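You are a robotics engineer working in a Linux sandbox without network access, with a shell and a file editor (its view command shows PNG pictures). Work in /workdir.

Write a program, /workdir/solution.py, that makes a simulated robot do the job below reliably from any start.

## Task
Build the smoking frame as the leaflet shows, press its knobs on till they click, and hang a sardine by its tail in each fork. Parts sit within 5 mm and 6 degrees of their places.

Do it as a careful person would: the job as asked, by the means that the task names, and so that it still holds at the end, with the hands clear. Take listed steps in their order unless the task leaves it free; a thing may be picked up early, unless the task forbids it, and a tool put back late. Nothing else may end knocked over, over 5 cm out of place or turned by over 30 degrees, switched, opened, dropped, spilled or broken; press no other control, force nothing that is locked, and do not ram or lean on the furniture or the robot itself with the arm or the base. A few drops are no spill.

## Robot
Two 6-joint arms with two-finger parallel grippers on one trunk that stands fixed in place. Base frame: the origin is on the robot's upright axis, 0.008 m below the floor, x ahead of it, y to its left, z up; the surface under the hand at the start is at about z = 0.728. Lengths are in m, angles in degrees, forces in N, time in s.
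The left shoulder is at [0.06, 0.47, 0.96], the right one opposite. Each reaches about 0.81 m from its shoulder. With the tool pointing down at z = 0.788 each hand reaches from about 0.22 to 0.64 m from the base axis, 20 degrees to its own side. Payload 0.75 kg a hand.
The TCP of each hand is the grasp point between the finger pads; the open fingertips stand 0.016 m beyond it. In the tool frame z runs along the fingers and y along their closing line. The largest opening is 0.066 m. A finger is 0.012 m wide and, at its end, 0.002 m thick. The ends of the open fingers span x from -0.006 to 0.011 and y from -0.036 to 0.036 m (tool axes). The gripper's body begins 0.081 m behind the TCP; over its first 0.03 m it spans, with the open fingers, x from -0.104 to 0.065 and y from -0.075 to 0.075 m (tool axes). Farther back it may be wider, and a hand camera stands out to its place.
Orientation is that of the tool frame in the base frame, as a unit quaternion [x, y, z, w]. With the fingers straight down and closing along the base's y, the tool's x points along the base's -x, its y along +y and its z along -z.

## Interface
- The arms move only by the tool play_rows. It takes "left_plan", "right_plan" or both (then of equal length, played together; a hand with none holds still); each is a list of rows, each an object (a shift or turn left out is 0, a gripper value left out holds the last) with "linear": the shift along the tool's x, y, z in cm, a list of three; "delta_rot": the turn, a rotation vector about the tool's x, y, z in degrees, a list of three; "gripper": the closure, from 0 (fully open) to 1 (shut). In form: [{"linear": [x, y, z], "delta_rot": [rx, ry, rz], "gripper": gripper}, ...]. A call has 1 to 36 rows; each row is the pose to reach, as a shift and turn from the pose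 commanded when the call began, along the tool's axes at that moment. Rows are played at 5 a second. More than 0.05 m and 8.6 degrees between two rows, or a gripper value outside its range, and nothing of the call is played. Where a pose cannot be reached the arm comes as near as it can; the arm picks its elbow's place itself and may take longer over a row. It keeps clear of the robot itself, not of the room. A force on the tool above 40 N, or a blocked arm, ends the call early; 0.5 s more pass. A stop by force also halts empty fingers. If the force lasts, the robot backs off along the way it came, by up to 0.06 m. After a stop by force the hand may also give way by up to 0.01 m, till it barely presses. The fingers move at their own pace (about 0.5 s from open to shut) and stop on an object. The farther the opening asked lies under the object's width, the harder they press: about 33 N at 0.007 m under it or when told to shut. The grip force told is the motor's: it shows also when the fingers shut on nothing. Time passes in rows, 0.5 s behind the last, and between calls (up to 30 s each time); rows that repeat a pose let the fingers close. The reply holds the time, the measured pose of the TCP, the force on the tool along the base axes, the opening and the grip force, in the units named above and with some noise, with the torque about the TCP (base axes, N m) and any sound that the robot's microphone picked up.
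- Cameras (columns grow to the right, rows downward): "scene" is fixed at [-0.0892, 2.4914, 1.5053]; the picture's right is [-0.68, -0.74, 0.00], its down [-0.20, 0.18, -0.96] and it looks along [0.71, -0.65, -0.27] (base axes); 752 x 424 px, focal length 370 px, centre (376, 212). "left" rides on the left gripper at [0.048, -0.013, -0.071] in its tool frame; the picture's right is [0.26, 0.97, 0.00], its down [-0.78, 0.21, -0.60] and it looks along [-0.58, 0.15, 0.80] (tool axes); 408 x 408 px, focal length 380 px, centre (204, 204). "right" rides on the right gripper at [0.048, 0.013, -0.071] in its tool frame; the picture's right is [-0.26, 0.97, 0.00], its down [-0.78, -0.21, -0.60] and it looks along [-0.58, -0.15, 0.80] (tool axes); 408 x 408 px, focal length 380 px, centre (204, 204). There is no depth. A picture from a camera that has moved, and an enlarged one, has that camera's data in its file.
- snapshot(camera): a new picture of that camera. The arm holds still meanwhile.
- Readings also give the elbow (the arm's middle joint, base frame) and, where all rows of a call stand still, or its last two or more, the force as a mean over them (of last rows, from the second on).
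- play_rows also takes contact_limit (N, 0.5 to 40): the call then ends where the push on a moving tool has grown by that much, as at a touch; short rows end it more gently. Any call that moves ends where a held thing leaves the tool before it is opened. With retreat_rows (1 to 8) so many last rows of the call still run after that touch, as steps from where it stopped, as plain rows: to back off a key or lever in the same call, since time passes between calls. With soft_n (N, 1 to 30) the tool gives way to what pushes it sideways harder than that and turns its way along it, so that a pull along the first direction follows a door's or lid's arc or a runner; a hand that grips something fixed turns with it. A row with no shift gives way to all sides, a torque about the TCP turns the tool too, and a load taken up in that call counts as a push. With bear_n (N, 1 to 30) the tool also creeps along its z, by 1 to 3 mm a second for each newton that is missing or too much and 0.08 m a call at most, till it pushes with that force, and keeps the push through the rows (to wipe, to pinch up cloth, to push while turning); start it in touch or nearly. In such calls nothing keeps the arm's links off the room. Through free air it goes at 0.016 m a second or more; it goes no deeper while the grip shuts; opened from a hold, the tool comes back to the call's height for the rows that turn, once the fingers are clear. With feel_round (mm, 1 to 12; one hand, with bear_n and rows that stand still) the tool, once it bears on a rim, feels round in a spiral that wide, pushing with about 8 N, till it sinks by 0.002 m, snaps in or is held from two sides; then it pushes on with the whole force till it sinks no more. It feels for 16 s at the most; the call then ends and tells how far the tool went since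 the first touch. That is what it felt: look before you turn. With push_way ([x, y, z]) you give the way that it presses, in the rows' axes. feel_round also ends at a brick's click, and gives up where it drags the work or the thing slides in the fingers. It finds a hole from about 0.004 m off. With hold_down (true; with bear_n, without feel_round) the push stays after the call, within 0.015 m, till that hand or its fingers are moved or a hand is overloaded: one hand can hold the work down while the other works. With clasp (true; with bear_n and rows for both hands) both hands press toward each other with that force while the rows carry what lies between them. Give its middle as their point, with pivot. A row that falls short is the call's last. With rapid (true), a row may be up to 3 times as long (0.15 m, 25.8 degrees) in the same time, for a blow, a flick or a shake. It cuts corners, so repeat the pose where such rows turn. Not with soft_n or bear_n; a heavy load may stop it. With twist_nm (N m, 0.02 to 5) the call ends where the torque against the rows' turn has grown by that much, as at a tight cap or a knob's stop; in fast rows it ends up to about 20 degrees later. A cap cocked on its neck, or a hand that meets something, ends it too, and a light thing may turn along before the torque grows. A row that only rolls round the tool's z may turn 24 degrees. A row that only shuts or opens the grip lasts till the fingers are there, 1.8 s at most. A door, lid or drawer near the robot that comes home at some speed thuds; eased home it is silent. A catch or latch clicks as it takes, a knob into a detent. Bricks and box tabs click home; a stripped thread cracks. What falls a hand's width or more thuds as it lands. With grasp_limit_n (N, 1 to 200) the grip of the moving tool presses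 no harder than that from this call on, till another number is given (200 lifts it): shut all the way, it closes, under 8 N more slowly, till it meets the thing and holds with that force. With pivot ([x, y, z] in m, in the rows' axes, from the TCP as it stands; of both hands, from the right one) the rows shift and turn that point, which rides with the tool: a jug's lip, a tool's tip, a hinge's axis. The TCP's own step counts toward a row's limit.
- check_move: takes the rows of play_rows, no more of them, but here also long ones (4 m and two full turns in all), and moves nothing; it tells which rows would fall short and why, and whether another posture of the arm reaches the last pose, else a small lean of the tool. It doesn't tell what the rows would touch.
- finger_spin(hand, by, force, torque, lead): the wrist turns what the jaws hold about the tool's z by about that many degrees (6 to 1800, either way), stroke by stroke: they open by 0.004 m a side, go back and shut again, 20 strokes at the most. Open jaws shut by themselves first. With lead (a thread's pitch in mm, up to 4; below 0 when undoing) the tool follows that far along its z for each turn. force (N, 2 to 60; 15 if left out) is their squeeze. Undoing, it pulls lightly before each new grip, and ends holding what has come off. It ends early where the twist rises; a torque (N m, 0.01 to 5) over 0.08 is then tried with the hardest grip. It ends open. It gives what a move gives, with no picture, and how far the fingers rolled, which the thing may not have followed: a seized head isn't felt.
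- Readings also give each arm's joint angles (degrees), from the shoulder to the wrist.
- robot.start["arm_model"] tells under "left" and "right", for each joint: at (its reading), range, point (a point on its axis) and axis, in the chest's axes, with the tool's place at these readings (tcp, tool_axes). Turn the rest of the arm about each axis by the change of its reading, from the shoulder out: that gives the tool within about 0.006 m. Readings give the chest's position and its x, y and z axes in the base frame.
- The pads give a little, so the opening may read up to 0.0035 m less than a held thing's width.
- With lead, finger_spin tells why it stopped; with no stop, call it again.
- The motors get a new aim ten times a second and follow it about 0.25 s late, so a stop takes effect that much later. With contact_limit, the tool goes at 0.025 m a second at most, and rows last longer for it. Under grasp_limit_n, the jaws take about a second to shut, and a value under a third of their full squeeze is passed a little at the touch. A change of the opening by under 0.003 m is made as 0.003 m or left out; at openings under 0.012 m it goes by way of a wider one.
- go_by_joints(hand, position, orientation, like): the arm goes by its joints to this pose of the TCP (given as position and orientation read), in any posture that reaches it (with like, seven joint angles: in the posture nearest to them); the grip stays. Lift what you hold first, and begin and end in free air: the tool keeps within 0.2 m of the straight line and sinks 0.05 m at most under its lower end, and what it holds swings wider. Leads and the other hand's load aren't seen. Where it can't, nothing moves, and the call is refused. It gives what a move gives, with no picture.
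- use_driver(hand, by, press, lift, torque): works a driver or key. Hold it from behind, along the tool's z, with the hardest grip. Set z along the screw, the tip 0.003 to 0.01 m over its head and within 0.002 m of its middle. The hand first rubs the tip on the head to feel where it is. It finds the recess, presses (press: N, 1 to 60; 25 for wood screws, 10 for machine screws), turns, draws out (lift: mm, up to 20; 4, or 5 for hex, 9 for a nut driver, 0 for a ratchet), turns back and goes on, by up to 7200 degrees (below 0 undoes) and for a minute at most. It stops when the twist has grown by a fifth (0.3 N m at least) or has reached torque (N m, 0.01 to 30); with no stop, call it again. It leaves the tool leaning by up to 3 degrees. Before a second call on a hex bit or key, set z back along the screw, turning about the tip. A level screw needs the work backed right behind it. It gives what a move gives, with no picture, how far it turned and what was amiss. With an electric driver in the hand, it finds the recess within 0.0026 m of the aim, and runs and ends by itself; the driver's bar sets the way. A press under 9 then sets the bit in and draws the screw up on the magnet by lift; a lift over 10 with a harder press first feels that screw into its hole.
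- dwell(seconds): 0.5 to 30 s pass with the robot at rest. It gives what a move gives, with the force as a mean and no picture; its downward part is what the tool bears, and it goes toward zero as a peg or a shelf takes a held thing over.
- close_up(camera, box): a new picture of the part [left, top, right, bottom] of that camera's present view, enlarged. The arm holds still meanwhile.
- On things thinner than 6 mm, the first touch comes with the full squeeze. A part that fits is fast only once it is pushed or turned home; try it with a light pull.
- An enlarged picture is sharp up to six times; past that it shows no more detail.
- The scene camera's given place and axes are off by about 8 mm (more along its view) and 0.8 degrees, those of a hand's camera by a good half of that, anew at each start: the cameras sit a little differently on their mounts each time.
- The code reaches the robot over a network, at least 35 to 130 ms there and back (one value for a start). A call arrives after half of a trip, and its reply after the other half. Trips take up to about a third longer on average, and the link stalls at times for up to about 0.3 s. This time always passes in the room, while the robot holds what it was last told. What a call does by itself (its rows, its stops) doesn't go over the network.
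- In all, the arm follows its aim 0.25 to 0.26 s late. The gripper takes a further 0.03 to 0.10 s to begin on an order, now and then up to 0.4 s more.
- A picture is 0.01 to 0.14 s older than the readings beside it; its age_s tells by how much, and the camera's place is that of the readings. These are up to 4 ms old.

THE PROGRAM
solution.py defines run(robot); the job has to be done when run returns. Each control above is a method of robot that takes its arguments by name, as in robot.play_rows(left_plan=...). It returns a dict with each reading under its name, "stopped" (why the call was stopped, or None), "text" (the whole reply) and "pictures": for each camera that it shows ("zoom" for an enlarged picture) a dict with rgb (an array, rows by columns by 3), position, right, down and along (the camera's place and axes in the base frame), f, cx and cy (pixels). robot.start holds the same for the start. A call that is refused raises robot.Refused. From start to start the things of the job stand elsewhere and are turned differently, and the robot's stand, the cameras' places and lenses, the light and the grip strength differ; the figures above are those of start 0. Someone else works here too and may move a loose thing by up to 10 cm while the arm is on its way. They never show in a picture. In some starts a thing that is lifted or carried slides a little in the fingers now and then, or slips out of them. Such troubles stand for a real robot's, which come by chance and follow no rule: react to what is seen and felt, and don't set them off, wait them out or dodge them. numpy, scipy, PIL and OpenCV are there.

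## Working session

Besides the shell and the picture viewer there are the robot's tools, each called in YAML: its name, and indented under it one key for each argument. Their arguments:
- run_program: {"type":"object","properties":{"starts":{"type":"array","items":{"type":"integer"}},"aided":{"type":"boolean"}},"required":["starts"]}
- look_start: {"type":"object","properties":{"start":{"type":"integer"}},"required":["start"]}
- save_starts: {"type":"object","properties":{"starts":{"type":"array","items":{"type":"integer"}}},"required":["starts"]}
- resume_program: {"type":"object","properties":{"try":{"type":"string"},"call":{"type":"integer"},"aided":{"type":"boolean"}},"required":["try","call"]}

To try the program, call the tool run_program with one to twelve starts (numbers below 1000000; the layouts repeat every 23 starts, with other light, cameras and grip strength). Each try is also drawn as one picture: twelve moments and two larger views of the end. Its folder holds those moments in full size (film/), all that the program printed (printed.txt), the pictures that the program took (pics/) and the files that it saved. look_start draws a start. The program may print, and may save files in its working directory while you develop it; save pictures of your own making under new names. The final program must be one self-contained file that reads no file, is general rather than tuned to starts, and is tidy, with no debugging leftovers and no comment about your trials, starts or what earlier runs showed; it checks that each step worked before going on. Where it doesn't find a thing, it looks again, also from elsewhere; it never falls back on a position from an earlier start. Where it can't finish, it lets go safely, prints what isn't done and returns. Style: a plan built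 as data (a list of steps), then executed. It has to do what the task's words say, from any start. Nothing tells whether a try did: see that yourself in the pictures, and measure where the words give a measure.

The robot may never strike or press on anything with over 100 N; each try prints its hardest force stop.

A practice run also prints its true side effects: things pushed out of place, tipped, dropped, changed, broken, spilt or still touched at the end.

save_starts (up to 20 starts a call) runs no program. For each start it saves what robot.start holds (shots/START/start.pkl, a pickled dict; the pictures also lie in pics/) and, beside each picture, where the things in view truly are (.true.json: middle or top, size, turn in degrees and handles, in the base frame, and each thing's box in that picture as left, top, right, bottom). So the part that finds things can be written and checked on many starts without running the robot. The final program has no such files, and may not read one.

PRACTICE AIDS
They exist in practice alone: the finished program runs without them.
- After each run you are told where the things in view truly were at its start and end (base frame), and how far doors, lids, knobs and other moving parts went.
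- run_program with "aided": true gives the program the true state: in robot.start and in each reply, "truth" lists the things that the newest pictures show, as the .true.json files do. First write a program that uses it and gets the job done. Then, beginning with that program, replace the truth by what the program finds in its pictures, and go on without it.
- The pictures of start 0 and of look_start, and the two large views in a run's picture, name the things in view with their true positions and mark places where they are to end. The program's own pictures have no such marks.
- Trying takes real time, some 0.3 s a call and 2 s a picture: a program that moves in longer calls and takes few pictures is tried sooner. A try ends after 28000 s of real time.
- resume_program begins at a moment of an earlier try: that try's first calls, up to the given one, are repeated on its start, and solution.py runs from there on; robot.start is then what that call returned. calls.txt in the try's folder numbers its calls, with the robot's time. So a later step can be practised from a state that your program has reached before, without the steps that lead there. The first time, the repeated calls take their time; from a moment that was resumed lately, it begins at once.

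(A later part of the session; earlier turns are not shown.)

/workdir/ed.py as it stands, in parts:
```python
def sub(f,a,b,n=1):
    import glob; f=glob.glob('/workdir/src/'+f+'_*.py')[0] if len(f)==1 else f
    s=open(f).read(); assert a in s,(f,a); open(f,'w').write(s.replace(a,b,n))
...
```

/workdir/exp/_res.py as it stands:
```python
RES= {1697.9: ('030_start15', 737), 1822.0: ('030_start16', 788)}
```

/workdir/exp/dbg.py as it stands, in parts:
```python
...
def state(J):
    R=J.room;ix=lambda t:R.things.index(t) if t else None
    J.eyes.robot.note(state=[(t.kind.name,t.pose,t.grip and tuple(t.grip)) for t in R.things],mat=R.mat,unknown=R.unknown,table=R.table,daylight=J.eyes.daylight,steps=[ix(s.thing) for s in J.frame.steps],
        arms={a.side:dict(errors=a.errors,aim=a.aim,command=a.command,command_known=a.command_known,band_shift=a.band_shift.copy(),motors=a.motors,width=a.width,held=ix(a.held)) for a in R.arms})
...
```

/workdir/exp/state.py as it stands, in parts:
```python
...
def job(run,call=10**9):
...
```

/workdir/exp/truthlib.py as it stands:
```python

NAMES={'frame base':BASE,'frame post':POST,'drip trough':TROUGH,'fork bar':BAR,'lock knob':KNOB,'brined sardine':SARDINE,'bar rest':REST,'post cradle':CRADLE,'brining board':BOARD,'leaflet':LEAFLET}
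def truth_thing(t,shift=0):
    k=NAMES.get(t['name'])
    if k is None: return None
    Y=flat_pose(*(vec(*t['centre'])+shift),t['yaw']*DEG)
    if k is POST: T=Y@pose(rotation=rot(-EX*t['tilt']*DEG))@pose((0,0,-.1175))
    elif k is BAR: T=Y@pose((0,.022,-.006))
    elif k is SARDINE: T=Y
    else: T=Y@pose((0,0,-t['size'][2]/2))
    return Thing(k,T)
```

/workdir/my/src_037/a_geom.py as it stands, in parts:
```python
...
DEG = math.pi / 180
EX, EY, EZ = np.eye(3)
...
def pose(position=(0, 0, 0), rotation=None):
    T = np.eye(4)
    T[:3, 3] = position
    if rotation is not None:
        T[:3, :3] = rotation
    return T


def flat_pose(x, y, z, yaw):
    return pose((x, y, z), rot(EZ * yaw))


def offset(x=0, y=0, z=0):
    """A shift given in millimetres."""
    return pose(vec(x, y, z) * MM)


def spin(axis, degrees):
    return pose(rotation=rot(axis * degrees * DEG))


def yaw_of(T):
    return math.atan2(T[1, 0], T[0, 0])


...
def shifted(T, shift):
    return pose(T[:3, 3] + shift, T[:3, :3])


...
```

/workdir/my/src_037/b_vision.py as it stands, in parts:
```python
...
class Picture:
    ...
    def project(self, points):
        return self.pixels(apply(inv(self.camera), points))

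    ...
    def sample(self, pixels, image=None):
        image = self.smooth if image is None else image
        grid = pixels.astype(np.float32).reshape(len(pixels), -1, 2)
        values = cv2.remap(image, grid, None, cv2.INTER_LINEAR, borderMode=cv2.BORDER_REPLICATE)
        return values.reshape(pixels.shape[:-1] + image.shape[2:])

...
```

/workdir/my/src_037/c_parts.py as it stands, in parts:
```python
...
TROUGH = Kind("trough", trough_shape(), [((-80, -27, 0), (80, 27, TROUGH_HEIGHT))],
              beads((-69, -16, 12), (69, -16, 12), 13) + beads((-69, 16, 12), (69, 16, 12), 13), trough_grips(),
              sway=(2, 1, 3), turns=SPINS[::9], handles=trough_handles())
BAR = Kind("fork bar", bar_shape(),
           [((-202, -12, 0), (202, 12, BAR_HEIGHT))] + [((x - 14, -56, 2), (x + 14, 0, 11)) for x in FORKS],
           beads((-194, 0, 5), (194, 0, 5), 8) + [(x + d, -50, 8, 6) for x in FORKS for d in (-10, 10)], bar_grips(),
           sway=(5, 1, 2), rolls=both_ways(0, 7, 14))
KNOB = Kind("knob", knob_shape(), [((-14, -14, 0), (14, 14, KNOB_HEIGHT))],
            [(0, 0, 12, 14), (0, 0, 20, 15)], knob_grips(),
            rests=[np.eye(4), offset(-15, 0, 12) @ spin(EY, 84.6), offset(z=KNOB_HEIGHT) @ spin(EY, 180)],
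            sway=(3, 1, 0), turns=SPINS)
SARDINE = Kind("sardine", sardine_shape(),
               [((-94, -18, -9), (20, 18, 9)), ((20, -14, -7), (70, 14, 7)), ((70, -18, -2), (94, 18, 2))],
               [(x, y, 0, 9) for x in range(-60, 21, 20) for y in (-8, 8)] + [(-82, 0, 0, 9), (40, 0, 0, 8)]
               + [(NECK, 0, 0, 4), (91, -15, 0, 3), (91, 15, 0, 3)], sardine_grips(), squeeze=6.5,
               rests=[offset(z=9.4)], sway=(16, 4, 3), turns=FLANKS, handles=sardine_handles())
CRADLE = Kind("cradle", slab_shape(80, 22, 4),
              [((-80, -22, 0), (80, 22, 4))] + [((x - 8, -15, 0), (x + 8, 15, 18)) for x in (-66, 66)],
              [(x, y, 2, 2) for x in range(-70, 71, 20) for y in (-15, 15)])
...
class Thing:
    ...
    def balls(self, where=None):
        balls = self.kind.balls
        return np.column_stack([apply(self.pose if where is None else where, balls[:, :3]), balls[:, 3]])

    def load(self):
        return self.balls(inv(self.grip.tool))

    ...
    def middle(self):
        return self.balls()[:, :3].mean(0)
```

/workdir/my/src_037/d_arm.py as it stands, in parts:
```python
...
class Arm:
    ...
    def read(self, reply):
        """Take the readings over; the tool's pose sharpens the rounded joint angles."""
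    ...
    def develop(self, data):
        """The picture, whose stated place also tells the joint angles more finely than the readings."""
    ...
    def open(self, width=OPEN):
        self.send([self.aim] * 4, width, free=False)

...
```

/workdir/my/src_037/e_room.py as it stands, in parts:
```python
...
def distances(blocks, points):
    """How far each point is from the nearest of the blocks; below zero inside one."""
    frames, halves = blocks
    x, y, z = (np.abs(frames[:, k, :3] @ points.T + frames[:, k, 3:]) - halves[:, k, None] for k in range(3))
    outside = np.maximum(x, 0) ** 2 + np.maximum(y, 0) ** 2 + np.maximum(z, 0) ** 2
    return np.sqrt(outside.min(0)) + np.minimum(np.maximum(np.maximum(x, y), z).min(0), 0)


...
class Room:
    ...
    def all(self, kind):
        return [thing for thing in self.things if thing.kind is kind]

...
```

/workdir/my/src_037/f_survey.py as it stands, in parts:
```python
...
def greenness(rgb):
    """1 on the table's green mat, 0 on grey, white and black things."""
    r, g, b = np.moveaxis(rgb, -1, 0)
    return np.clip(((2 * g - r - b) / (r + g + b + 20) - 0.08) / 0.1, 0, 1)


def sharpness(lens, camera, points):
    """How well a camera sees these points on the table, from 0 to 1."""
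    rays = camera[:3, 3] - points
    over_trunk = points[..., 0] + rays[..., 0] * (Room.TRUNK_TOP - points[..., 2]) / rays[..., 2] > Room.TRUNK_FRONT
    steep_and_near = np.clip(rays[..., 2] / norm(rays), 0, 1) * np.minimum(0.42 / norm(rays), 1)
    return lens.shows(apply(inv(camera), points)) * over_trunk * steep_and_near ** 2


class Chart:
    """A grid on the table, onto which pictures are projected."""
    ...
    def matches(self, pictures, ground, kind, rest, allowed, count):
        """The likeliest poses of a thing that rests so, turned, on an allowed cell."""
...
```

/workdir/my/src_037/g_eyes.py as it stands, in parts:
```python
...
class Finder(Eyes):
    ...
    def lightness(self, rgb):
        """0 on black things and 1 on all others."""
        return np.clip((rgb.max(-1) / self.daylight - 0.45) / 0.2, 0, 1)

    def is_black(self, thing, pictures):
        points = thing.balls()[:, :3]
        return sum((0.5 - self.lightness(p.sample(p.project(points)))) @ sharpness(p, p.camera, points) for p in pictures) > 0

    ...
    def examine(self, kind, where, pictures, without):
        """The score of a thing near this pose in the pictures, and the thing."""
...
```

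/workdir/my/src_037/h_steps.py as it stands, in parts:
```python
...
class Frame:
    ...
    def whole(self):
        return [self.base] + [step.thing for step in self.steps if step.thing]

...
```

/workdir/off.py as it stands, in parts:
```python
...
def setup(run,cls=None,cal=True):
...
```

View /workdir/runs/037_start1605/film.png

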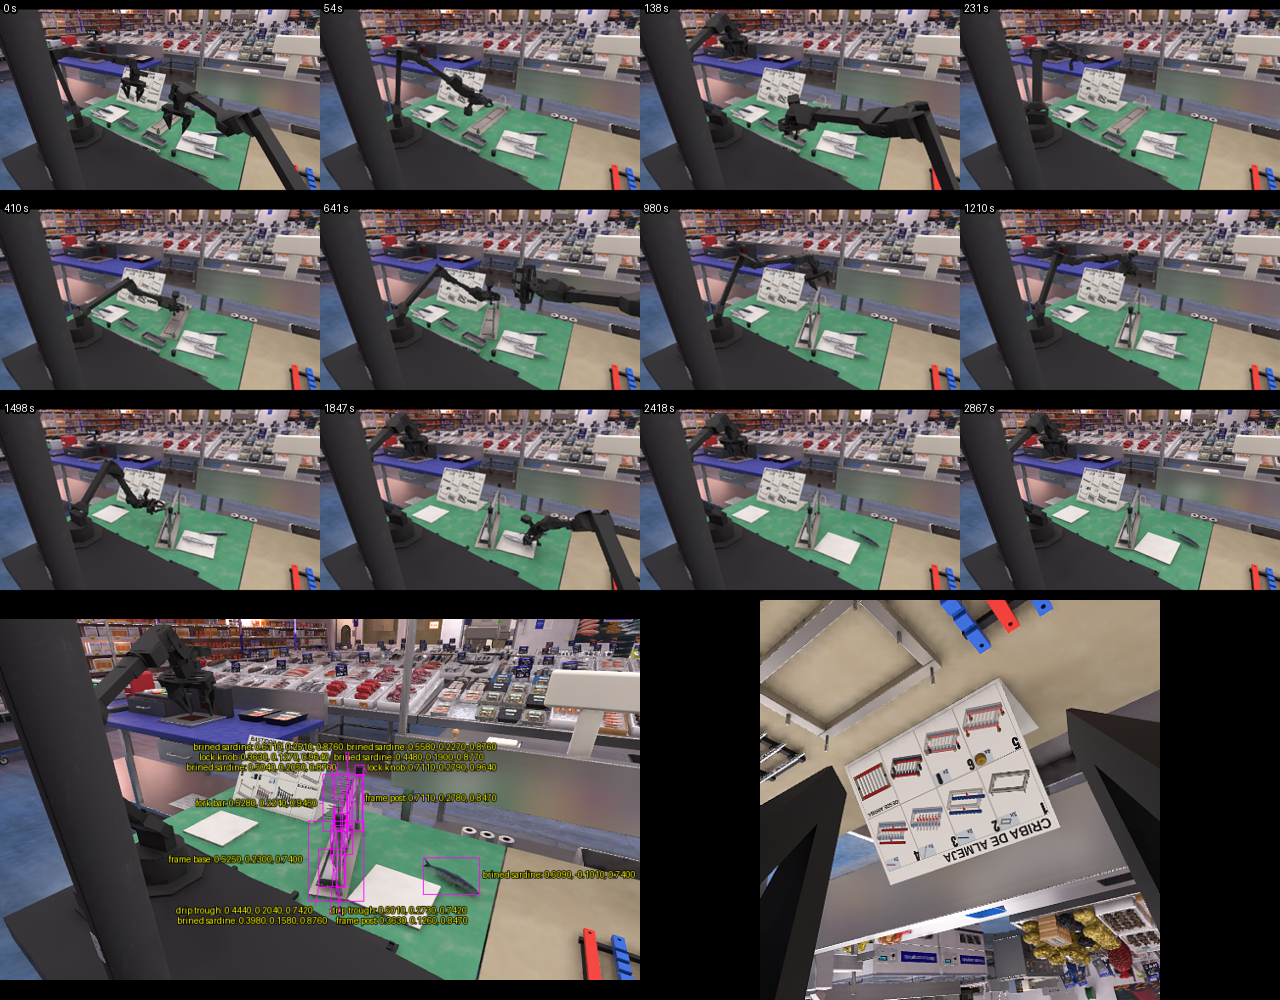

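```bash
cd /workdir; python3 exp/pic.py 037_start1605 975 977 980 982 984 998 1000 1002 2>&1 | tail; cat src/f_survey.py | sed -n '/^class Chart/,/^class Lookout/p'
```

```text
class Chart:
    """A grid on the table, onto which pictures are projected."""

    WAYS = np.array([(math.cos(k * math.pi / 12), math.sin(k * math.pi / 12), 0) for k in range(12)])

    def __init__(self, low, high, cell):
        self.low, self.cell = vec(*low), cell
        self.xy = np.stack(np.meshgrid(*(np.arange(a, b, cell) for a, b in zip(low, high)), indexing="ij"), -1)

    def points(self, z):
        return np.dstack([self.xy, np.full(self.xy.shape[:2], z)])

    def distances(self, blocks, z):
        return np.array([distances(blocks, row) for row in self.points(z)])

    def at(self, values, xy):
        """The values of the cells nearest to these points."""
        cells = np.clip(np.round((xy - self.low) / self.cell).astype(int), 0, np.subtract(values.shape, 1))
        return values[cells[..., 0], cells[..., 1]]

    def plain(self, pictures, z, ground=greenness):
        """On a plane, -1 where the colour is that of the ground, 1 where it is not and 0 where unseen."""
        points, total, weights = self.points(z), 0, 1e-3
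        for p in pictures:
            weight = sharpness(p, p.camera, points)
            total, weights = total + weight * (1 - 2 * ground(p.sample(p.project(points)))), weights + weight
        return (total / weights).astype(np.float32)

    def patches(self, plain, half_size, count):
        """The places and turns of the likeliest rectangles of this size that have mat round them."""
        reach = math.ceil((norm(half_size) + 0.03) / self.cell)
        grid = np.stack(np.meshgrid(*[np.arange(-reach, reach + 1) * self.cell] * 2, indexing="ij"), -1)
        yaws, scores = np.arange(0, 180, 4) * DEG, []
        for yaw in yaws:
            out = (np.abs(grid @ rot(EZ * yaw)[:2, :2]) - half_size).max(2) / MM
            inner, outer = out < -3, (out > 6) & (out < 26)
            kernel = (inner / inner.sum() - outer / outer.sum()).astype(np.float32)
            scores.append(cv2.filter2D(plain, -1, kernel, borderType=cv2.BORDER_CONSTANT))
        return [(x, y, yaw) for _, x, y, yaw in self.peaks(np.max(scores, 0), yaws[np.argmax(scores, 0)], 0.06, count)]

    def peaks(self, scores, yaws, apart, count):
        """The highest scores, each with its place and its turn."""
        tops = np.argwhere(scores >= ndimage.maximum_filter(scores, 2 * round(apart / self.cell) + 1))
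        tops = tops[np.argsort(-scores[tuple(tops.T)])[:count]]
        return [(scores[i, j], *self.xy[i, j], yaws[i, j]) for i, j in tops]

    def matches(self, pictures, ground, kind, rest, allowed, count):
        """The likeliest poses of a thing that rests so, turned, on an allowed cell."""
        eye = apply(inv(rest), 9 * EZ)
        points, steps = kind.shape.outline(eye)
        length = norm((steps @ rest[:3, :3].T)[:, :2]) * ~kind.shape.hides(eye, points)
        heights = apply(rest, points)[:, 2]
        length *= np.abs(heights - np.median(heights[length > 0])) < 0.012
        keep = np.searchsorted(np.cumsum(length), (np.arange(90) + 0.5) / 90 * length.sum())
        points, steps = apply(rest, points[keep]), steps[keep] @ rest[:3, :3].T
        inside = np.resize(apply(rest, kind.balls[:, :3]), (25, 3))
        z, radius = np.percentile(points[:, 2], 70), norm(points[:, :2]).max()
        edges, pad = self.edges(pictures, z), math.ceil(radius / self.cell) + 1
        layers = np.pad([*(edges - 0.6 * edges.mean(0)), 0.5 * self.plain(pictures, z, ground)], ((0, 0), (pad, pad), (pad, pad)))
        rows, columns = self.xy.shape[:2]
        best, yaws = np.full((2, rows, columns), -1e9, np.float32)
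        for yaw in np.arange(0, 2 * math.pi, 1.3 * self.cell / radius):
            ways = np.round((np.arctan2(steps[:, 1], steps[:, 0]) + yaw) * 12 / math.pi).astype(int) % 12
            cells = np.round(np.vstack([points, inside]) @ rot(-EZ * yaw) / self.cell).astype(int) + pad
            total = np.zeros_like(best)
            for (i, j, _), k in itertools.zip_longest(cells, ways, fillvalue=12):
                total += layers[k, i:i + rows, j:j + columns]
            yaws[total > best] = yaw
            best = np.maximum(best, total)
        return [flat_pose(x, y, 0, yaw) @ rest for _, x, y, yaw in self.peaks(best - 100 * ~allowed, yaws, 0.012, count)]

    def edges(self, pictures, z):
        """For twelve ways on a plane, how much the pictures agree that an edge runs that way through each cell."""
        points = self.points(z)
        total, weights = np.zeros((12,) + points.shape[:2], np.float32), 0.15
        for p in pictures:
            weight = sharpness(p, p.camera, points)
            cells = np.nonzero(weight > 0.1)
            seen = apply(inv(p.camera), points[cells]).astype(np.float32)
            if len(seen):
                maps = p.edge_maps(max(1, round(0.7 * self.cell * p.f / np.median(seen[:, 2]))))
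                u, v = (p.pixels(seen) + 0.5).astype(int).T
                for k, way in enumerate(self.WAYS @ p.camera[:3, :3]):
                    du, dv = (way[:2] - seen[:, :2] * (way[2] / seen[:, 2:])).T
                    across = np.round(np.arctan2(-du, dv) * (12 / math.pi)).astype(int) % 12
                    total[k][cells] += weight[cells] * maps[across, v, u]
                weights = weights + weight * (weight > 0.1)
        return (total / weights).astype(np.float32)


class Lookout:
```

View /workdir/my/a.png

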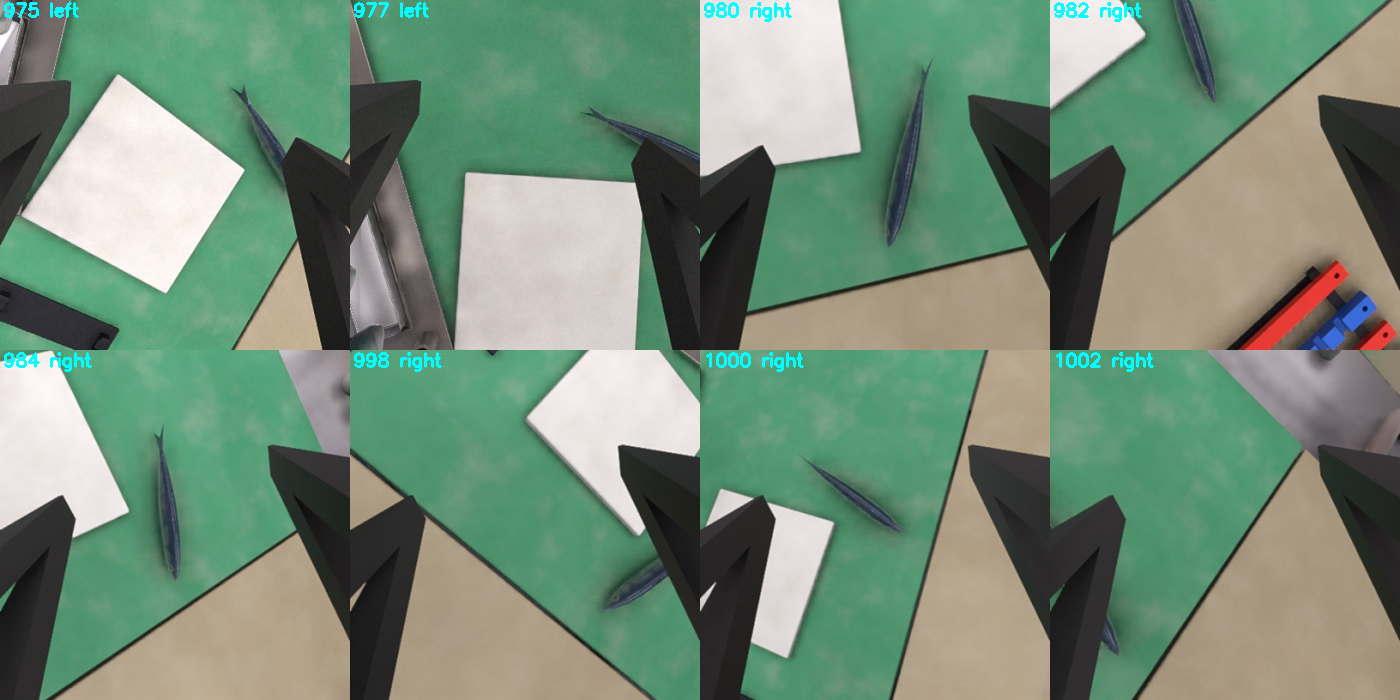

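```bash
cd /workdir; cat off.py; cat src/f_survey.py | sed -n '/^class Lookout/,$p'; ls exp | tr '\n' ' '
```

```text
"""offline: loads the sources and a run"""
import glob,time
from dev import *
for f in sorted(glob.glob('/workdir/src/[a-y]_*.py')): exec(compile(open(f).read(),f,'exec'))
class Fake:
    def __init__(s,log,pics):
        s.start=dict(log[0]['reply']); s.start['pictures']={p['cam']:dict(p,rgb=rgb(p)) for p in pics if p['n']==0}
    def note(s,**kw): pass
def notes(log,key): return [e['kw'] for e in log if e['name']=='note' and key in e['kw']]
def truths(log,upto=None):
    out=[]
    for e in log:
        if upto is not None and e['n']>upto: break
        r=e['reply']
        if r and r.get('truth'):
            t=r['truth']; t=t if isinstance(t,list) else [x for v in t.values() for x in v]
            for x in t:
                out=[o for o in out if not(o['name']==x['name'] and np.linalg.norm(np.subtract(o['centre'],x['centre']))<0.015)]+[x]
    return out
def setup(run,cls=None,cal=True):
    log,pics=load(run); L=(cls or Lookout)(Fake(log,pics))
    n=notes(log,'errors')
    if n and cal:
        for a in L.arms:
            e=n[-1]['errors'][a.side]; a.learn(e if len(e)==24 else np.r_[e[:16],e[20:]] if len(e)==28 else np.r_[e,e[14],np.zeros(8)]); a.seen_mount=a.mount()
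        L.room.table=n[-1]['base'][2,3]
    out=[]
    for p in pics:
        if p['cam']=='scene': continue
        a=L.arms[p['cam']=='right']; a.read(p['read']); P=a.develop(dict(p,rgb=rgb(p))); P.n=p['n']; P.zoom=p['zoom']; P.truth=p['truth']; out.append(P)
    return L,log,out
class Lookout:
    PARKED = vec(-15, -35, 95, 0, 95, 0) * DEG
    JITTER = np.repeat((0.2 * MM, 0.04 * DEG), 3)
    VIEWS = 10

    def __init__(self, robot):
        self.robot = robot
        self.arms = [Arm(robot, "left"), Arm(robot, "right")]
        self.room = Room(self.arms)
        self.rng = np.random.default_rng(1)
        self.album = [arm.lens for arm in self.arms]

    def travel(self, arm, goal, insist=True):
        """Take the arm to a posture through free air; if need be, an idle other arm makes way."""
        way, other = Route(self.room, arm, goal).find(), self.room.other(arm)
        if way is None and insist and not other.bound_for:
            self.park(other, False)
            way = Route(self.room, arm, goal).find()
        if way is None:
            raise Trouble(f"no free way for the {arm.side} arm")
        arm.go(way, None if arm.held else arm.OPEN)

    def park(self, arm, insist=True):
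        if np.abs(arm.q - self.PARKED).max() > 10 * DEG:
            self.travel(arm, self.PARKED, insist)

    def viewpoints(self, arm, target, distances, steepest=90, flattest=40, count=150):
        """Free postures from which the camera sees the target above the fingers."""
        gauge, found = self.room.gauge(arm, floor=Room.CLUTTER), []
        for _ in range(count * 25):
            rise = math.asin(self.rng.uniform(math.sin(flattest * DEG), math.sin(steepest * DEG)))
            back = rot(EZ * self.rng.uniform(0, 2 * math.pi)) @ vec(math.cos(rise), 0, math.sin(rise))
            R = axes_zy(-back, self.rng.normal(size=3)) @ rot(-EX * 9 * DEG)
            tool = pose(target + back * self.rng.uniform(*distances), R) @ inv(arm.mount())
            for q in arm.kin.solutions(tool, 10 * DEG):
                if abs(q[4]) > 22 * DEG and abs(q[3]) < 110 * DEG and arm.steady(q) and gauge(self.room.balls(arm, q, arm.OPEN)).min() > 0.05:
                    found.append(q)
            if len(found) >= count:
                break
        return found

    def fit_fingers(self, arm):
        """Find how the camera sits on its mount from where the fingers show."""
        pictures = [p for p in self.album if p.arm is arm]

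        def sightings(shift):
            return [Sighting(p, FINGERS[side], lambda x, p=p, side=side: arm.finger_place(side, p.width, x + shift))
                    for p in pictures for side in FINGERS]

        for p in pictures:
            p.screens = []
        rim = np.array([(x, side * y, z) for side in (1, -1) for x, y, z in FINGER_INSIDE + FINGER_OUTSIDE]) * MM
        rim[:, 1] += np.repeat((0.5, -0.5), len(rim) // 2) * pictures[0].width
        sign = np.tile([1] * len(FINGER_INSIDE) + [-1] * len(FINGER_OUTSIDE), 2)
        light = np.log(np.max([p.smooth.max(2) for p in pictures], 0) + 10).clip(0, 4.7)
        shifts = np.array(list(itertools.product(np.arange(-14, 14.1, 1.0), repeat=3))) * MM
        pixels = pictures[0].pixels(apply(inv(arm.stated_mount), rim - shifts[:, None]))
        shift = np.r_[shifts[np.argmin(pictures[0].sample(pixels, light) @ sign)], 0, 0, 0]
        x, _ = refine(sightings(shift), np.zeros(6), arm.DOUBT[:6] * (1, 1, 1, 0.2, 0.2, 0.2), (6, 4, 2.5, 1.5, 1))
        arm.errors[:6] = x + shift
        for p in pictures:
            arm.register(p)

    def fit_base(self, picture, guess, reach):
        """The base as this picture alone shows it, looked for within reach pixels of the guess."""
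        start, fits = inv(picture.camera) @ guess, []
        for roll in np.arange(-(reach // 15), reach // 15 + 1) * 2.5 * DEG:
            T = pose(rotation=rot(unit(start[:3, 3]) * roll)) @ start
            shift, _ = slide([Sighting(picture, BASE.shape, lambda x: T)], None, reach)
            T = pose(rotation=picture.swing(T[:3, 3], shift)) @ T
            fit = Sighting(picture, BASE.shape, lambda x, T=T: T @ twist(x))
            fit.x, _ = refine([fit], np.zeros(6), np.repeat((0.01, 0.04), 3) * min(1, reach / 20),
                              (4, 2.5, 1.5, 1.0, 0.7)[2 * (reach < 6):])
            fit.agreed = fit.support(fit.x, 0.7)
            fit.score = fit.agreed.sum() / (len(fit.agreed) + 40)
            fit.found = picture.camera @ fit.place(fit.x)
            fits.append(fit)
        return max(fits, key=lambda fit: fit.score)

    def spot_base(self, picture):
        """The best fit of the base among the plate-sized patches on the mat in one picture."""
        chart = Chart((0.15, -1.0), (1.0, 1.0), 0.005)
        plain = chart.plain([picture], self.room.table + PLATE_TOP * MM)
        fits = [self.fit_base(picture, flat_pose(x, y, self.room.table, yaw + flip), 15)
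                for x, y, yaw in chart.patches(plain, vec(0.21, 0.055), 3) for flip in (0, math.pi)]
        return max(fits, key=lambda fit: fit.score)

    @staticmethod
    def discord(fit):
        """A function that tells, in six sigmas, how far errors and a base's place are from a fit."""
        p, use = fit.picture, np.flatnonzero(fit.agreed > 0.4)[::2]
        T = fit.place(fit.x)
        lands = p.pixels(apply(T, fit.points[use]))

        def misses(S):
            return ((p.pixels(apply(S, fit.points[use])) - lands) * fit.normal[use]).sum(1)
        ways, rates, _ = np.linalg.svd(slopes(lambda x: misses(twist(x) @ T), np.zeros(6), Lookout.JITTER), full_matrices=False)
        weights = (ways / np.hypot(rates, 1.0)).T
        return lambda x: weights @ misses(inv(p.arm.camera(p.motors, x[:-4])) @ flat_pose(*x[-4:]))

    def unknowns(self, arm):
        """Where the arm's errors and the base's place stand among all unknowns."""
        n = len(Arm.DOUBT)
        return np.r_[np.arange(n) + n * self.arms.index(arm), np.arange(4) + 2 * n]

    def adjust(self, fits, base):
        """Solve for both arms' errors and the base's place; returns it and the remaining doubt."""
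        doubt = np.r_[Arm.DOUBT, Arm.DOUBT, 0.05, 0.05, 0.015, 0.2]
        guess = np.r_[np.zeros(len(doubt) - 4), base[:2, 3], self.room.table, yaw_of(base)]
        x = np.r_[self.arms[0].errors, self.arms[1].errors, base[:3, 3], yaw_of(base)]
        tips = np.array([(4, 33, 15), (4, -33, 15)]) * MM
        terms = [(fit.picture.arm, self.discord(fit)) for fit in fits]
        terms += [(arm, lambda x, arm=arm: (apply(arm.mount(x) @ inv(arm.seen_mount), tips) - tips).ravel() / (0.3 * MM))
                  for arm in self.arms]
        for _ in range(6):
            rates = [slopes(term, x[self.unknowns(arm)], doubt[self.unknowns(arm)]) for arm, term in terms]
            misses = [term(x[self.unknowns(arm)]) for arm, term in terms]
            step = None
            for _ in range(6):
                H, g = np.eye(len(x)), (guess - x) / doubt
                for (arm, _), J, miss in zip(terms, rates, misses):
                    index = self.unknowns(arm)
                    trust = 1 if step is None else 1 / (1 + np.mean((miss + J @ step[index]) ** 2) / 4)
                    H[np.ix_(index, index)] += trust * J.T @ J
                    g[index] -= trust * J.T @ miss
                step = np.linalg.solve(H, g)
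            x = x + step * doubt
            if np.abs(step).max() < 0.3:
                break
        self.misses = [np.sqrt(np.mean(term(x[self.unknowns(arm)]) ** 2)) for arm, term in terms]  # DEBUG
        for arm in self.arms:
            arm.learn(x[self.unknowns(arm)][:-4])
        for picture in self.album:
            picture.arm.register(picture)
        return flat_pose(*x[-4:]), np.linalg.inv(H) * np.outer(doubt, doubt)

    def telling_view(self, arm, candidates, base, covariance):
        """The candidate posture whose picture of the base is least foreseeable, and by how many pixels."""
        index = self.unknowns(arm)
        spread = np.linalg.cholesky(covariance[np.ix_(index, index)])
        x, zero = np.r_[arm.errors, base[:3, 3], yaw_of(base)], np.zeros(len(index))
        lens, rated = arm.lens, []
        for k in self.rng.permutation(len(candidates))[:40]:
            q = candidates[k]

            def pixels(y):
                e = x + spread @ y
                return lens.pixels(apply(inv(arm.camera(q - x[6:12], e[:-4])) @ flat_pose(*e[-4:]), BASE.balls[:, :3])).ravel()
            J = slopes(pixels, zero, zero + 1)
            blur = math.sqrt(np.mean(np.sum(J ** 2, 1)))
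            gain = np.linalg.slogdet(np.eye(len(J)) + J @ J.T / 0.4 ** 2)[1]
            rated.append((gain - 0.4 * np.abs(q - arm.q).max(), k, blur))
        _, k, blur = max(rated)
        return candidates.pop(k), blur

    def find_base(self):
        """Look over the table from above till a picture shows the base well."""
        fits = []
        for y in (0.12, 0.4, -0.1, 0.25):
            for arm in self.arms:
                side = np.sign(arm.kin.shoulder[1])
                eye = vec(0.27, side * max(y, 0.2), self.room.table + 0.48)
                view = vec(0.56, side * y, self.room.table) - eye
                tool = pose(eye, axes_zy(view, EX) @ rot(-EX * 7 * DEG)) @ inv(arm.mount())
                self.travel(arm, arm.kin.nearest(tool, self.PARKED))
                self.album.append(arm.snapshot())
                self.fit_fingers(arm)
                fits.append(self.spot_base(self.album[-1]))
            best = max(fits, key=lambda fit: fit.score)
            if best.score > 0.55:
                break
        if best.score < 0.4:
            raise Trouble("the frame's base is not to be seen")
        return best

    def calibrate(self):
        """Look at the base from many postures, which shows the arms' errors and the table's height."""
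        fits = [self.find_base()]
        for arm in self.arms:
            arm.seen_mount = arm.mount()
        base, covariance = self.adjust(fits, flat_pose(*fits[0].found[:2, 3], self.room.table, yaw_of(fits[0].found)))
        for arm in sorted(self.arms, key=lambda a: a is not fits[0].picture.arm):
            self.park(self.room.other(arm))
            far = max(0.6, norm(base[:3, 3] - arm.kin.shoulder) - 0.25)
            candidates = self.viewpoints(arm, base[:3, 3], (0.3, far), flattest=20, count=300)
            candidates.sort(key=lambda q: -min(6, arm.lens.shows(apply(inv(arm.kin.forward(q) @ arm.mount()) @ base, BASE.balls[:, :3])).sum()))
            del candidates[120:]
            for _ in range(min(self.VIEWS, len(candidates))):
                q, blur = self.telling_view(arm, candidates, base, covariance)
                try:
                    self.travel(arm, q)
                except Trouble:
                    continue
                self.album.append(arm.snapshot())
                fit = self.fit_base(self.album[-1], base, int(np.clip(3 * blur, 8, 75)))
                if fit.score > 0.45:
                    fits.append(fit)
                    base, covariance = self.adjust(fits, base)
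            self.fit_fingers(arm)
            arm.seen_mount = arm.mount()
            base, covariance = self.adjust(fits, base)
        fits = [self.fit_base(picture, base, 4) for picture in self.album[2:]]
        fits = [fit for fit in fits if fit.score > 0.45]
        base, _ = self.adjust(fits, base)
        print(np.round(self.misses, 1), base[:3, 3], yaw_of(base) / DEG)
        self.room.table = base[2, 3]
        return base

    def sweep(self, points, views):
        """Take pictures till these points on the table are each seen well two or three times."""
        wanted, pictures = np.full(len(points), 2.2), []
        for arm in self.arms:
            other = self.room.other(arm)
            own = (norm(points - arm.kin.shoulder) < norm(points - other.kin.shoulder)) | bool(other.held)
            if arm.held or not (wanted * own).any():
                continue
            self.park(other)
            targets = points[self.rng.choice(np.flatnonzero(own), 30)]
            postures = [q for target in targets for q in self.viewpoints(arm, target, (0.33, 0.6), flattest=42, count=6)]
            seen = np.array([sharpness(arm.lens, arm.kin.forward(q) @ arm.mount(), points) for q in postures])
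            for _ in range(min(len(postures), math.ceil(views * own.mean()))):
                gains = np.minimum(seen, wanted) @ (wanted * (0.4 + own))
                k = np.argmax(gains / (1 + 0.08 * np.abs(np.array(postures) - arm.q).max(1)))
                if gains[k] < 0.02 * len(points):
                    break
                with contextlib.suppress(Trouble):
                    self.travel(arm, postures[k])
                    pictures.append(arm.snapshot())
                    wanted = np.maximum(wanted - seen[k], 0)
                seen[k] = 0
        return pictures
_res.py begin.py calls.py dbg.py e1.py e10.py e11.py e2.py e3.py e4.py e5.py e6.py e7.py e8.py e9.py go.py grip.py harness.py hung.py lay.py mini.py none.py o.sh pic.py plan.py refit.py res.py res.sh s.sh show.py state.py stock.py surv.py t20.py t21.py t22.py t23.py t24.py t25.py t26.py t27.py t28.py t29.py t30.py t31.py t32.py t33.py t34.py t35.py t36.py t37.py t38.py t39.py t40.py t41.py t42.py t43.py t44.py t45.py t46.py t47.py t48.py t50.py t51.py t52.py t53.py t54.py t55.py t56.py t57.py t58.py t59.py t60.py t61.py t62.py t63.py t64.py t65.py t66.py t67.py top.py tr.py truthlib.py v13.py 
```

```bash
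cd /workdir; cat > exp/t68.py <<'E'
exec(open('/workdir/exp/state.py').read())
run='037_start1605'
J=job(run,972);L,log,P=setup(run)
E=J.eyes;R=J.room
pics=[]
_,raw=load(run)
for p in raw:
    if p['cam']!='scene' and 975<=p['n']<=984:
        a=R.arms[p['cam']=='right'];a.read(p['read']);pics.append(a.develop(dict(p,rgb=rgb(p))))
E.daylight=np.median(np.concatenate([p.rgb.max(2)[greenness(p.smooth) > 0.99] for p in pics]));print(E.daylight)
t=[t for t in R.all(SARDINE) if t not in J.frame.whole()][0];print(t.pose.round(3),len(SARDINE.rests),[r.round(3) for r in SARDINE.rests])
print('mat dist',distances(R.mat,np.array([[0.609,-0.101,R.table]])))
kind=SARDINE
rests = [offset(z=height) @ rest for height in (0,5) for rest in kind.rests]
ch=Chart(t.middle[:2]-0.21,t.middle[:2]+0.21,0.003)
allowed=ch.distances(R.mat,R.table)<-0.012
for rest in rests:
    for w in ch.matches(pics,greenness,kind,shifted(rest,R.table*EZ),allowed,3):
        s,th=E.examine(kind,w,pics,[t]);print(w[:3,3].round(3),round(yaw_of(w)/DEG),round(s,2),th.pose[:3,3].round(3),round(yaw_of(th.pose)/DEG),(np.arcsin(th.pose[2,:2])/DEG).round(),E.is_black(th,pics))
E
python3 exp/t68.py 2>&1 | tail -40; sed -n '/^def girth/,/^SARDINE/p' src/c_parts.py; grep -n "^SARDINE" -A4 src/c_parts.py
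```

```text
149.0
[[-0.102 -0.88   0.465  0.569]
 [ 0.995 -0.084  0.059 -0.069]
 [-0.013  0.468  0.884  0.733]
 [ 0.     0.     0.     1.   ]] 1 [array([[1.   , 0.   , 0.   , 0.   ],
       [0.   , 1.   , 0.   , 0.   ],
       [0.   , 0.   , 1.   , 0.009],
       [0.   , 0.   , 0.   , 1.   ]])]
mat dist [-0.127]
[ 0.605 -0.098  0.73 ] 74 0.0 [ 0.605 -0.099  0.731] 73 [-2. 60.] True
[ 0.593 -0.146  0.73 ] -105 0.0 [ 0.593 -0.141  0.729] -105 [ -4. -65.] True
[0.446 0.091 0.73 ] 10 0.18 [0.445 0.09  0.739] -176 [0. 0.] False
[ 0.602 -0.101  0.735] 76 0.0 [ 0.605 -0.099  0.734] 74 [ 3. 59.] True
[ 0.59  -0.146  0.735] -105 0.0 [ 0.593 -0.141  0.732] -105 [ -4. -65.] True
[0.449 0.091 0.735] 10 0.18 [0.448 0.091 0.739] -176 [-0.  0.] False
def girth(x):
    return np.interp(x, *zip(*GIRTH))


def sardine_grips():
    return [grip for way in (EZ, -EZ) for x, cost in ((-20, 0), (-35, 0.5), (0, 1))
            for grip in grips((x, 0, 0), way, EY, 2 * girth(x), 5.5,
                              both_ways(0, 10, 20, 30, 42, 52), room=7, cost=cost)]


def base_handles():
    """A socket, or the rim of a seat."""
    return ([grip for x, T in itertools.product(both_ways(SOCKET_X), SPINS[:9])
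             for grip in grips((x, SOCKET_Y, 27), -EZ, T[:3, 1], 22, 8, both_ways(0, 20, 35, 50))]
            + [grip for x, y in itertools.product(both_ways(40, 80, 120, 150), both_ways(30.3))
               for grip in grips((x, SEAT_Y + y, 14), -EZ, EY, 1, 3, both_ways(30, 48), cost=2)])


def post_handles():
    """Just above the socket."""
    return [grip for T in SPINS for grip in grips((0, 0, 50), -T[:3, 0], T[:3, 1], 12, 7, (-30, -42), room=8)]


def trough_handles():
    """Across an end, or by an end's wall."""
    return [grip for side in (1, -1) for grip in grips((side * 68, 0, 18), -EZ, EY, 54, 6, both_ways(30, 42, 52))
            + grips((side * 79.4, 0, 21), -EZ, EX, 1.2, 6, both_ways(20, 32, 42))]


def sardine_handles():
    """By the head, the middle or the tail's root; a hand from askew behind an end turns the fish into line as it shuts."""
    found = []
    for (end, outward, cost), skew, roll in itertools.product(((-72, -1, 1), (-26, 0, 0), (48, 1, 1)), both_ways(0, 25, 42, 52), both_ways(0, 8, 16)):
        x, T = end * (1 - abs(skew) / 200), spin(EZ, skew) @ spin(EX, roll)
        if outward or not skew:
            found += grips((x, 0, -4.5), -T[:3, 2], T[:3, 1], 2 * girth(x), 4, outward * vec(30, 42, 50) if skew else both_ways(0, 15, 30, 42, 50),
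                           room=6 + abs(skew) / 2.5, cost=cost + (roll / 12) ** 2 + (skew / 40) ** 4)
    return found


def board_handles():
    """Beside the middle of an edge."""
    return [grip for k, half in enumerate((102.5, 97.5) * 2) for out, along, _ in [spin(EZ, 90 * k)[:3, :3].T]
            for grip in grips(out * (half + 17) + 4.5 * EZ, -EZ, along, 0, 0, both_ways(0, 15, 30), room=25)]


def knob_presses():
    """The shut fingers with their lowest corner a little above the head."""
    return [Grip(offset(z=KNOB_HEIGHT + 6) @ T @ spin(EY, 180 + lean) @ offset(5 * np.sign(lean) - 3.1, 0, -16), 0, 0, (lean / 35) ** 2)
            for T in SPINS for lean in both_ways(0, 15, 30, 45, 58)]


def beads(a, b, radius):
    """Balls along a line."""
    return [(*p, radius) for p in np.linspace(a, b, 2 + int(norm(vec(*a) - b) / max(1.5 * radius, 12)))]


class Kind:
    """Boxes cover a thing as an obstacle and balls as a load; squeeze is the grip it bears (N).

    Rests are the poses in which it lies on a flat top, and sway is how far it may be turned out of
    them (degrees). Turns leave it as it was. Handles are grips by which it is drawn over the table.
    Rolls are the angles through which the fingers may turn it about its length as they shut.
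    """

    def __init__(self, name, shape, boxes, balls=(), grips=(), squeeze=200,
                 rests=(np.eye(4),), sway=(0.5, 0.5, 3), turns=(np.eye(4),), handles=(), rolls=(0,)):
        self.name, self.shape, self.boxes, self.grips, self.squeeze = name, shape, boxes, grips, squeeze
        self.rests, self.sway, self.turns, self.handles, self.rolls = rests, sway, turns, handles, rolls
        self.balls = np.array(balls, float).reshape(-1, 4) * MM


BASE = Kind("base", base_shape(),
            [((-210, -55, 0), (210, 55, PLATE_TOP))]
            + [((x - 11, SOCKET_Y - 11, 0), (x + 11, SOCKET_Y + 11, SOCKET_TOP)) for x in both_ways(SOCKET_X)],
            [(x, y, PLATE_TOP, 0) for x in (-210, 210) for y in (-55, 55)] + [(0, 0, PLATE_TOP, 0)]
            + [(x, SOCKET_Y, SOCKET_TOP - 11, 11) for x in both_ways(SOCKET_X)], handles=base_handles())
POST = Kind("post", post_shape(),
            [((-6, -6, 0), (6, 6, POST_LENGTH)), ((-10, -10, COLLAR - 4), (10, 10, COLLAR))],
            beads((0, 0, 6), (0, 0, POST_LENGTH - 6), 6) + [(0, 0, COLLAR - 2, 10)], post_grips(),
            rests=[offset(-POST_LENGTH / 2, 0, 8) @ spin(EY, 90)], sway=(2, 2, 0), turns=SPINS, handles=post_handles())
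TROUGH = Kind("trough", trough_shape(), [((-80, -27, 0), (80, 27, TROUGH_HEIGHT))],
              beads((-69, -16, 12), (69, -16, 12), 13) + beads((-69, 16, 12), (69, 16, 12), 13), trough_grips(),
              sway=(2, 1, 3), turns=SPINS[::9], handles=trough_handles())
BAR = Kind("fork bar", bar_shape(),
           [((-202, -12, 0), (202, 12, BAR_HEIGHT))] + [((x - 14, -56, 2), (x + 14, 0, 11)) for x in FORKS],
           beads((-194, 0, 5), (194, 0, 5), 8) + [(x + d, -50, 8, 6) for x in FORKS for d in (-10, 10)], bar_grips(),
           sway=(5, 1, 2), rolls=both_ways(0, 7, 14))
KNOB = Kind("knob", knob_shape(), [((-14, -14, 0), (14, 14, KNOB_HEIGHT))],
            [(0, 0, 12, 14), (0, 0, 20, 15)], knob_grips(),
            rests=[np.eye(4), offset(-15, 0, 12) @ spin(EY, 84.6), offset(z=KNOB_HEIGHT) @ spin(EY, 180)],
            sway=(3, 1, 0), turns=SPINS)
SARDINE = Kind("sardine", sardine_shape(),
251:SARDINE = Kind("sardine", sardine_shape(),
252-               [((-94, -18, -9), (20, 18, 9)), ((20, -14, -7), (70, 14, 7)), ((70, -18, -2), (94, 18, 2))],
253-               [(x, y, 0, 9) for x in range(-60, 21, 20) for y in (-8, 8)] + [(-82, 0, 0, 9), (40, 0, 0, 8)]
254-               + [(NECK, 0, 0, 4), (91, -15, 0, 3), (91, 15, 0, 3)], sardine_grips(), squeeze=6.5,
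255-               rests=[offset(z=9.4)], sway=(16, 4, 3), turns=FLANKS, handles=sardine_handles())
```

```bash
cd /workdir; cat > exp/t69.py <<'E'
exec(open('/workdir/exp/state.py').read())
import collections
res=collections.defaultdict(list)
for run in sys.argv[1:]:
    log,raw=load(run)
    n0=[e['n'] for e in log if e['name']=='note' and 'state' in e['kw']][0]
    J=job(run,n0);R=J.room;pics=[]
    for p in raw:
        if p['cam']!='scene' and 60<=p['n']<=n0 and not p['zoom']:
            a=R.arms[p['cam']=='right'];a.read(p['read']);pics.append(a.develop(dict(p,rgb=rgb(p))))
    day=np.median(np.concatenate([p.rgb.max(2)[greenness(p.smooth) > 0.99] for p in pics]))
    for t in R.things:
        if t.kind in (KNOB,CRADLE,SARDINE,TROUGH,BAR):
            pts=t.balls()[:,:3];views=sorted(pics,key=lambda p:-sharpness(p,p.camera,pts).mean())[:5]
            W=np.concatenate([sharpness(p,p.camera,pts) for p in views]);C=np.vstack([p.sample(p.project(pts)) for p in views])
            res[t.kind.name].append([np.average(np.clip((f/day-.45)/.2,0,1),weights=W) for f in (C.max(1),C.max(1)+np.ptp(C,axis=1),C.max(1)+np.maximum(C[:,2]-C[:,0],0))]+[np.average(C.max(1)/day,weights=W),np.average((C[:,2]-C[:,0])/day,weights=W)])
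for k,v in res.items(): v=np.array(v);print(k,len(v),'min',v.min(0).round(2),'max',v.max(0).round(2))
E
python3 exp/t69.py $(cd runs; ls -d 03[567]_start*) 2>&1 | tail
cat >> exp/t68.py <<'E'
th=Thing(SARDINE,flat_pose(0.609,-0.101,R.table+0.0175,73*DEG)@spin(EX,90));pts=th.balls()[:,:3]
for p in pics:
    W=sharpness(p,p.camera,pts)
    if W.sum()>0: print(np.average(p.sample(p.project(pts)),0,W).round(),W.mean().round(2))
E
python3 exp/t68.py 2>&1 | tail -5
```

```text
fork bar 24 min [ 0.97  0.98  0.98  0.91 -0.12] max [1.   1.   1.   1.17 0.06]
trough 48 min [ 0.93  0.95  0.93  0.8  -0.12] max [1.   1.   1.   1.19 0.09]
cradle 48 min [ 0.    0.    0.    0.27 -0.06] max [0.1  0.13 0.11 0.39 0.06]
sardine 144 min [ 0.65  0.71  0.71  0.68 -0.13] max [1.   1.   1.   1.28 0.24]
knob 48 min [ 0.    0.    0.    0.3  -0.06] max [0.03 0.13 0.13 0.43 0.07]
[67. 99. 92.] 0.38
[ 66. 102.  90.] 0.38
[62. 84. 86.] 0.9
[59. 73. 84.] 0.54
[65. 88. 92.] 0.82
```

```bash
cd /workdir; PYTHONPATH=. python3 - <<'E'
from ed import *
sub('g','''        """0 on black things and 1 on all others."""
        return np.clip((rgb.max(-1) / self.daylight - 0.45) / 0.2, 0, 1)''','''        """0 on black things and 1 on those that are bright or coloured."""
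        return np.clip(((rgb.max(-1) + np.ptp(rgb, axis=-1)) / self.daylight - 0.46) / 0.2, 0, 1)''')
E
grep -n "def sample" -A6 src/b_vision.py; python3 exp/t68.py 2>&1 | tail -12; cat exp/res.sh; cat exp/res.py; cat build.sh; grep -n "call 971" runs/037_start1605/out.txt
```

```text
146:    def sample(self, pixels, image=None):
147-        image = self.smooth if image is None else image
148-        grid = pixels.astype(np.float32).reshape(len(pixels), -1, 2)
149-        values = cv2.remap(image, grid, None, cv2.INTER_LINEAR, borderMode=cv2.BORDER_REPLICATE)
150-        return values.reshape(pixels.shape[:-1] + image.shape[2:])
151-
152-    def open_view(self):
mat dist [-0.127]
[ 0.605 -0.098  0.73 ] 74 0.75 [ 0.605 -0.099  0.731] 73 [-2. 60.] False
[ 0.593 -0.146  0.73 ] -105 0.62 [ 0.593 -0.141  0.729] -105 [ -4. -65.] False
[0.446 0.091 0.73 ] 10 0.18 [0.445 0.09  0.739] -176 [0. 0.] False
[ 0.602 -0.101  0.735] 76 0.73 [ 0.605 -0.099  0.734] 74 [ 3. 59.] False
[ 0.59  -0.146  0.735] -105 0.63 [ 0.593 -0.141  0.732] -105 [ -4. -65.] False
[0.449 0.091 0.735] 10 0.18 [0.448 0.091 0.739] -176 [-0.  0.] False
[67. 99. 92.] 0.38
[ 66. 102.  90.] 0.38
[62. 84. 86.] 0.9
[59. 73. 84.] 0.54
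[65. 88. 92.] 0.82
#!/bin/bash
# res.sh run:call ... : build a program that goes on from these moments
cd /workdir; python3 - "$@" > exp/_res.py <<'P'
import sys
R={}
for a in sys.argv[1:]:
    r,c=a.split(':');R[float(open(f'runs/{r}/calls.txt').read().split('\n')[int(c)-1].split()[1])]=(r,int(c))
print('RES=',R)
P
cat exp/_res.py; ./build.sh "exp/res.py exp/_res.py exp/go.py"

import pickle as _pk
def resumed(robot,run,call):
    log=_pk.load(open(f'/workdir/runs/{run}/log.pkl','rb'))
    now=robot.start;robot.start=_pk.load(open(f'/workdir/shots/{run.split("start")[1]}/start.pkl','rb'))
    robot.log[0]['reply']=robot._strip(robot.start)
    J=Job(robot);R=J.room;KN={k.name:k for k in NAMES.values()}
    S=[e['kw'] for e in log if e['name']=='note' and 'state' in e['kw'] and e['n']<=call][-1]
    R.things=[Thing(KN[n],T) for n,T,g in S['state']];R.mat,R.unknown,R.table=S['mat'],S['unknown'],S['table']
    for t,(n,T,g) in zip(R.things,S['state']): t.grip=g and Grip(*g)
    for s,k in zip(J.frame.steps,S['steps']):
        if k is not None: s.thing=R.things[k];s.watcher=min(R.arms,key=lambda a:norm(a.kin.shoulder-s.thing.middle))
    for s in J.frame.steps:
        if s.kind and not s.thing: break
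        s.done=True
    J.frame.base=R.all(BASE)[0]
    for s in J.frame.steps:
        if s.thing:
            x=apply(inv(J.frame.base.pose),s.thing.middle)[0]/MM;o=min([o for o in J.frame.steps if o.kind is s.kind],key=lambda o:abs(o.x-x));s.x,o.x=o.x,s.x
    for a in R.arms:
        d=dict(S['arms'][a.side]);a.learn(d.pop('errors'));h=d.pop('held');a.__dict__.update(d);a.held=None if h is None else R.things[h];a.read(now)
    J.eyes.daylight=S.get('daylight') or np.median(np.concatenate([p.rgb.max(2)[greenness(p.smooth) > 0.99] for p in [a.lens for a in R.arms]]))
    J.eyes.survey=lambda:J.frame.base
    return J
def truly(robot,near,word='sardine'):
    r=next(e['reply'] for e in robot.log[::-1] if e['reply'] and e['reply'].get('truth') and e['reply'].get('pictures'));t=r['truth']; t=t if isinstance(t,list) else [x for v in t.values() for x in v]
    x=min([x for x in t if word in x['name']],key=lambda x:norm(x['centre']-near),default=None)
    return x and (x['centre'],x['yaw'],x.get('tilt'))
#!/bin/bash
cd /workdir; cat src/[a-y]_*.py exp/truthlib.py exp/dbg.py $1 exp/harness.py > solution.py; python3 -m py_compile solution.py
437:the sardine at -145 mm along the frame try 1.5 call 971
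```

save_starts:
  starts: [1605]

```text
shots/1605: start.pkl, pics/000_scene.true.json, pics/000_right.true.json, pics/000_left.true.json
```

```bash
cd /workdir; exp/res.sh 037_start1605:971 2>&1 | tail -3; cat exp/go.py
```

```text
RES= {2225.7: ('037_start1605', 971)}
_run0=run
def run(robot):
    global Job
    r,c=next(v for k,v in RES.items() if abs(k-robot.start['time_s'])<12)
    J=resumed(robot,r,c);K=Job;Job=lambda robot:J
    _run0(robot)
```

resume_program:
  try: "037_start1605"
  call: 971
  aided: true

```text
start 1605: the program ran to its end; ended at 2616 s after 164 calls; force stops 0; side effects: none; picture: runs/039_start1605/film.png
truly, at the start (base frame, m): frame base middle [0.622, 0.29, 0.74], turned -179.0 degrees; drip trough middle [0.386, 0.478, 0.734], turned -97.0 degrees; frame post middle [0.272, -0.023, 0.739], turned -175.0 degrees; drip trough middle [0.358, 0.232, 0.734], turned -92.0 degrees; fork bar middle [0.246, 0.336, 0.741], turned -85.0 degrees; brined sardine middle [0.344, 0.756, 0.741], turned -91.0 degrees; brined sardine middle [0.413, 0.768, 0.741], turned 94.0 degrees; brined sardine middle [0.523, 0.754, 0.734], turned 101.0 degrees; brined sardine middle [0.454, -0.084, 0.741], turned -78.0 degrees; brined sardine middle [0.488, 0.013, 0.741], turned -78.0 degrees; brined sardine middle [0.624, -0.025, 0.733], turned 129.0 degrees; lock knob middle [0.298, 0.572, 0.737], turned -108.0 degrees; lock knob middle [0.327, 0.076, 0.737], turned -104.0 degrees; post cradle middle [0.27, -0.01, 0.731], turned -85.0 degrees; bar rest middle [0.267, 0.338, 0.729], turned -85.0 degrees; brining board middle [0.488, 0.015, 0.727], turned -76.0 degrees
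truly, at the end (base frame, m): frame base middle [0.525, 0.23, 0.74], turned -156.0 degrees; frame post middle [0.711, 0.278, 0.847], turned -165.0 degrees; drip trough middle [0.601, 0.273, 0.742], turned 23.0 degrees; frame post middle [0.363, 0.126, 0.847], turned -67.0 degrees; drip trough middle [0.444, 0.204, 0.742], turned 24.0 degrees; fork bar middle [0.528, 0.224, 0.945], turned -156.0 degrees; brined sardine middle [0.505, 0.202, 0.876], turned -136.0 degrees; brined sardine middle [0.399, 0.156, 0.876], turned -159.0 degrees; brined sardine middle [0.448, 0.188, 0.877], turned 93.0 degrees; brined sardine middle [0.558, 0.226, 0.876], turned -46.0 degrees; brined sardine middle [0.612, 0.249, 0.876], turned -54.0 degrees; brined sardine middle [0.663, 0.277, 0.876], turned 22.0 degrees; lock knob middle [0.711, 0.279, 0.964], turned 149.0 degrees; lock knob middle [0.362, 0.127, 0.964], turned 25.0 degrees
```

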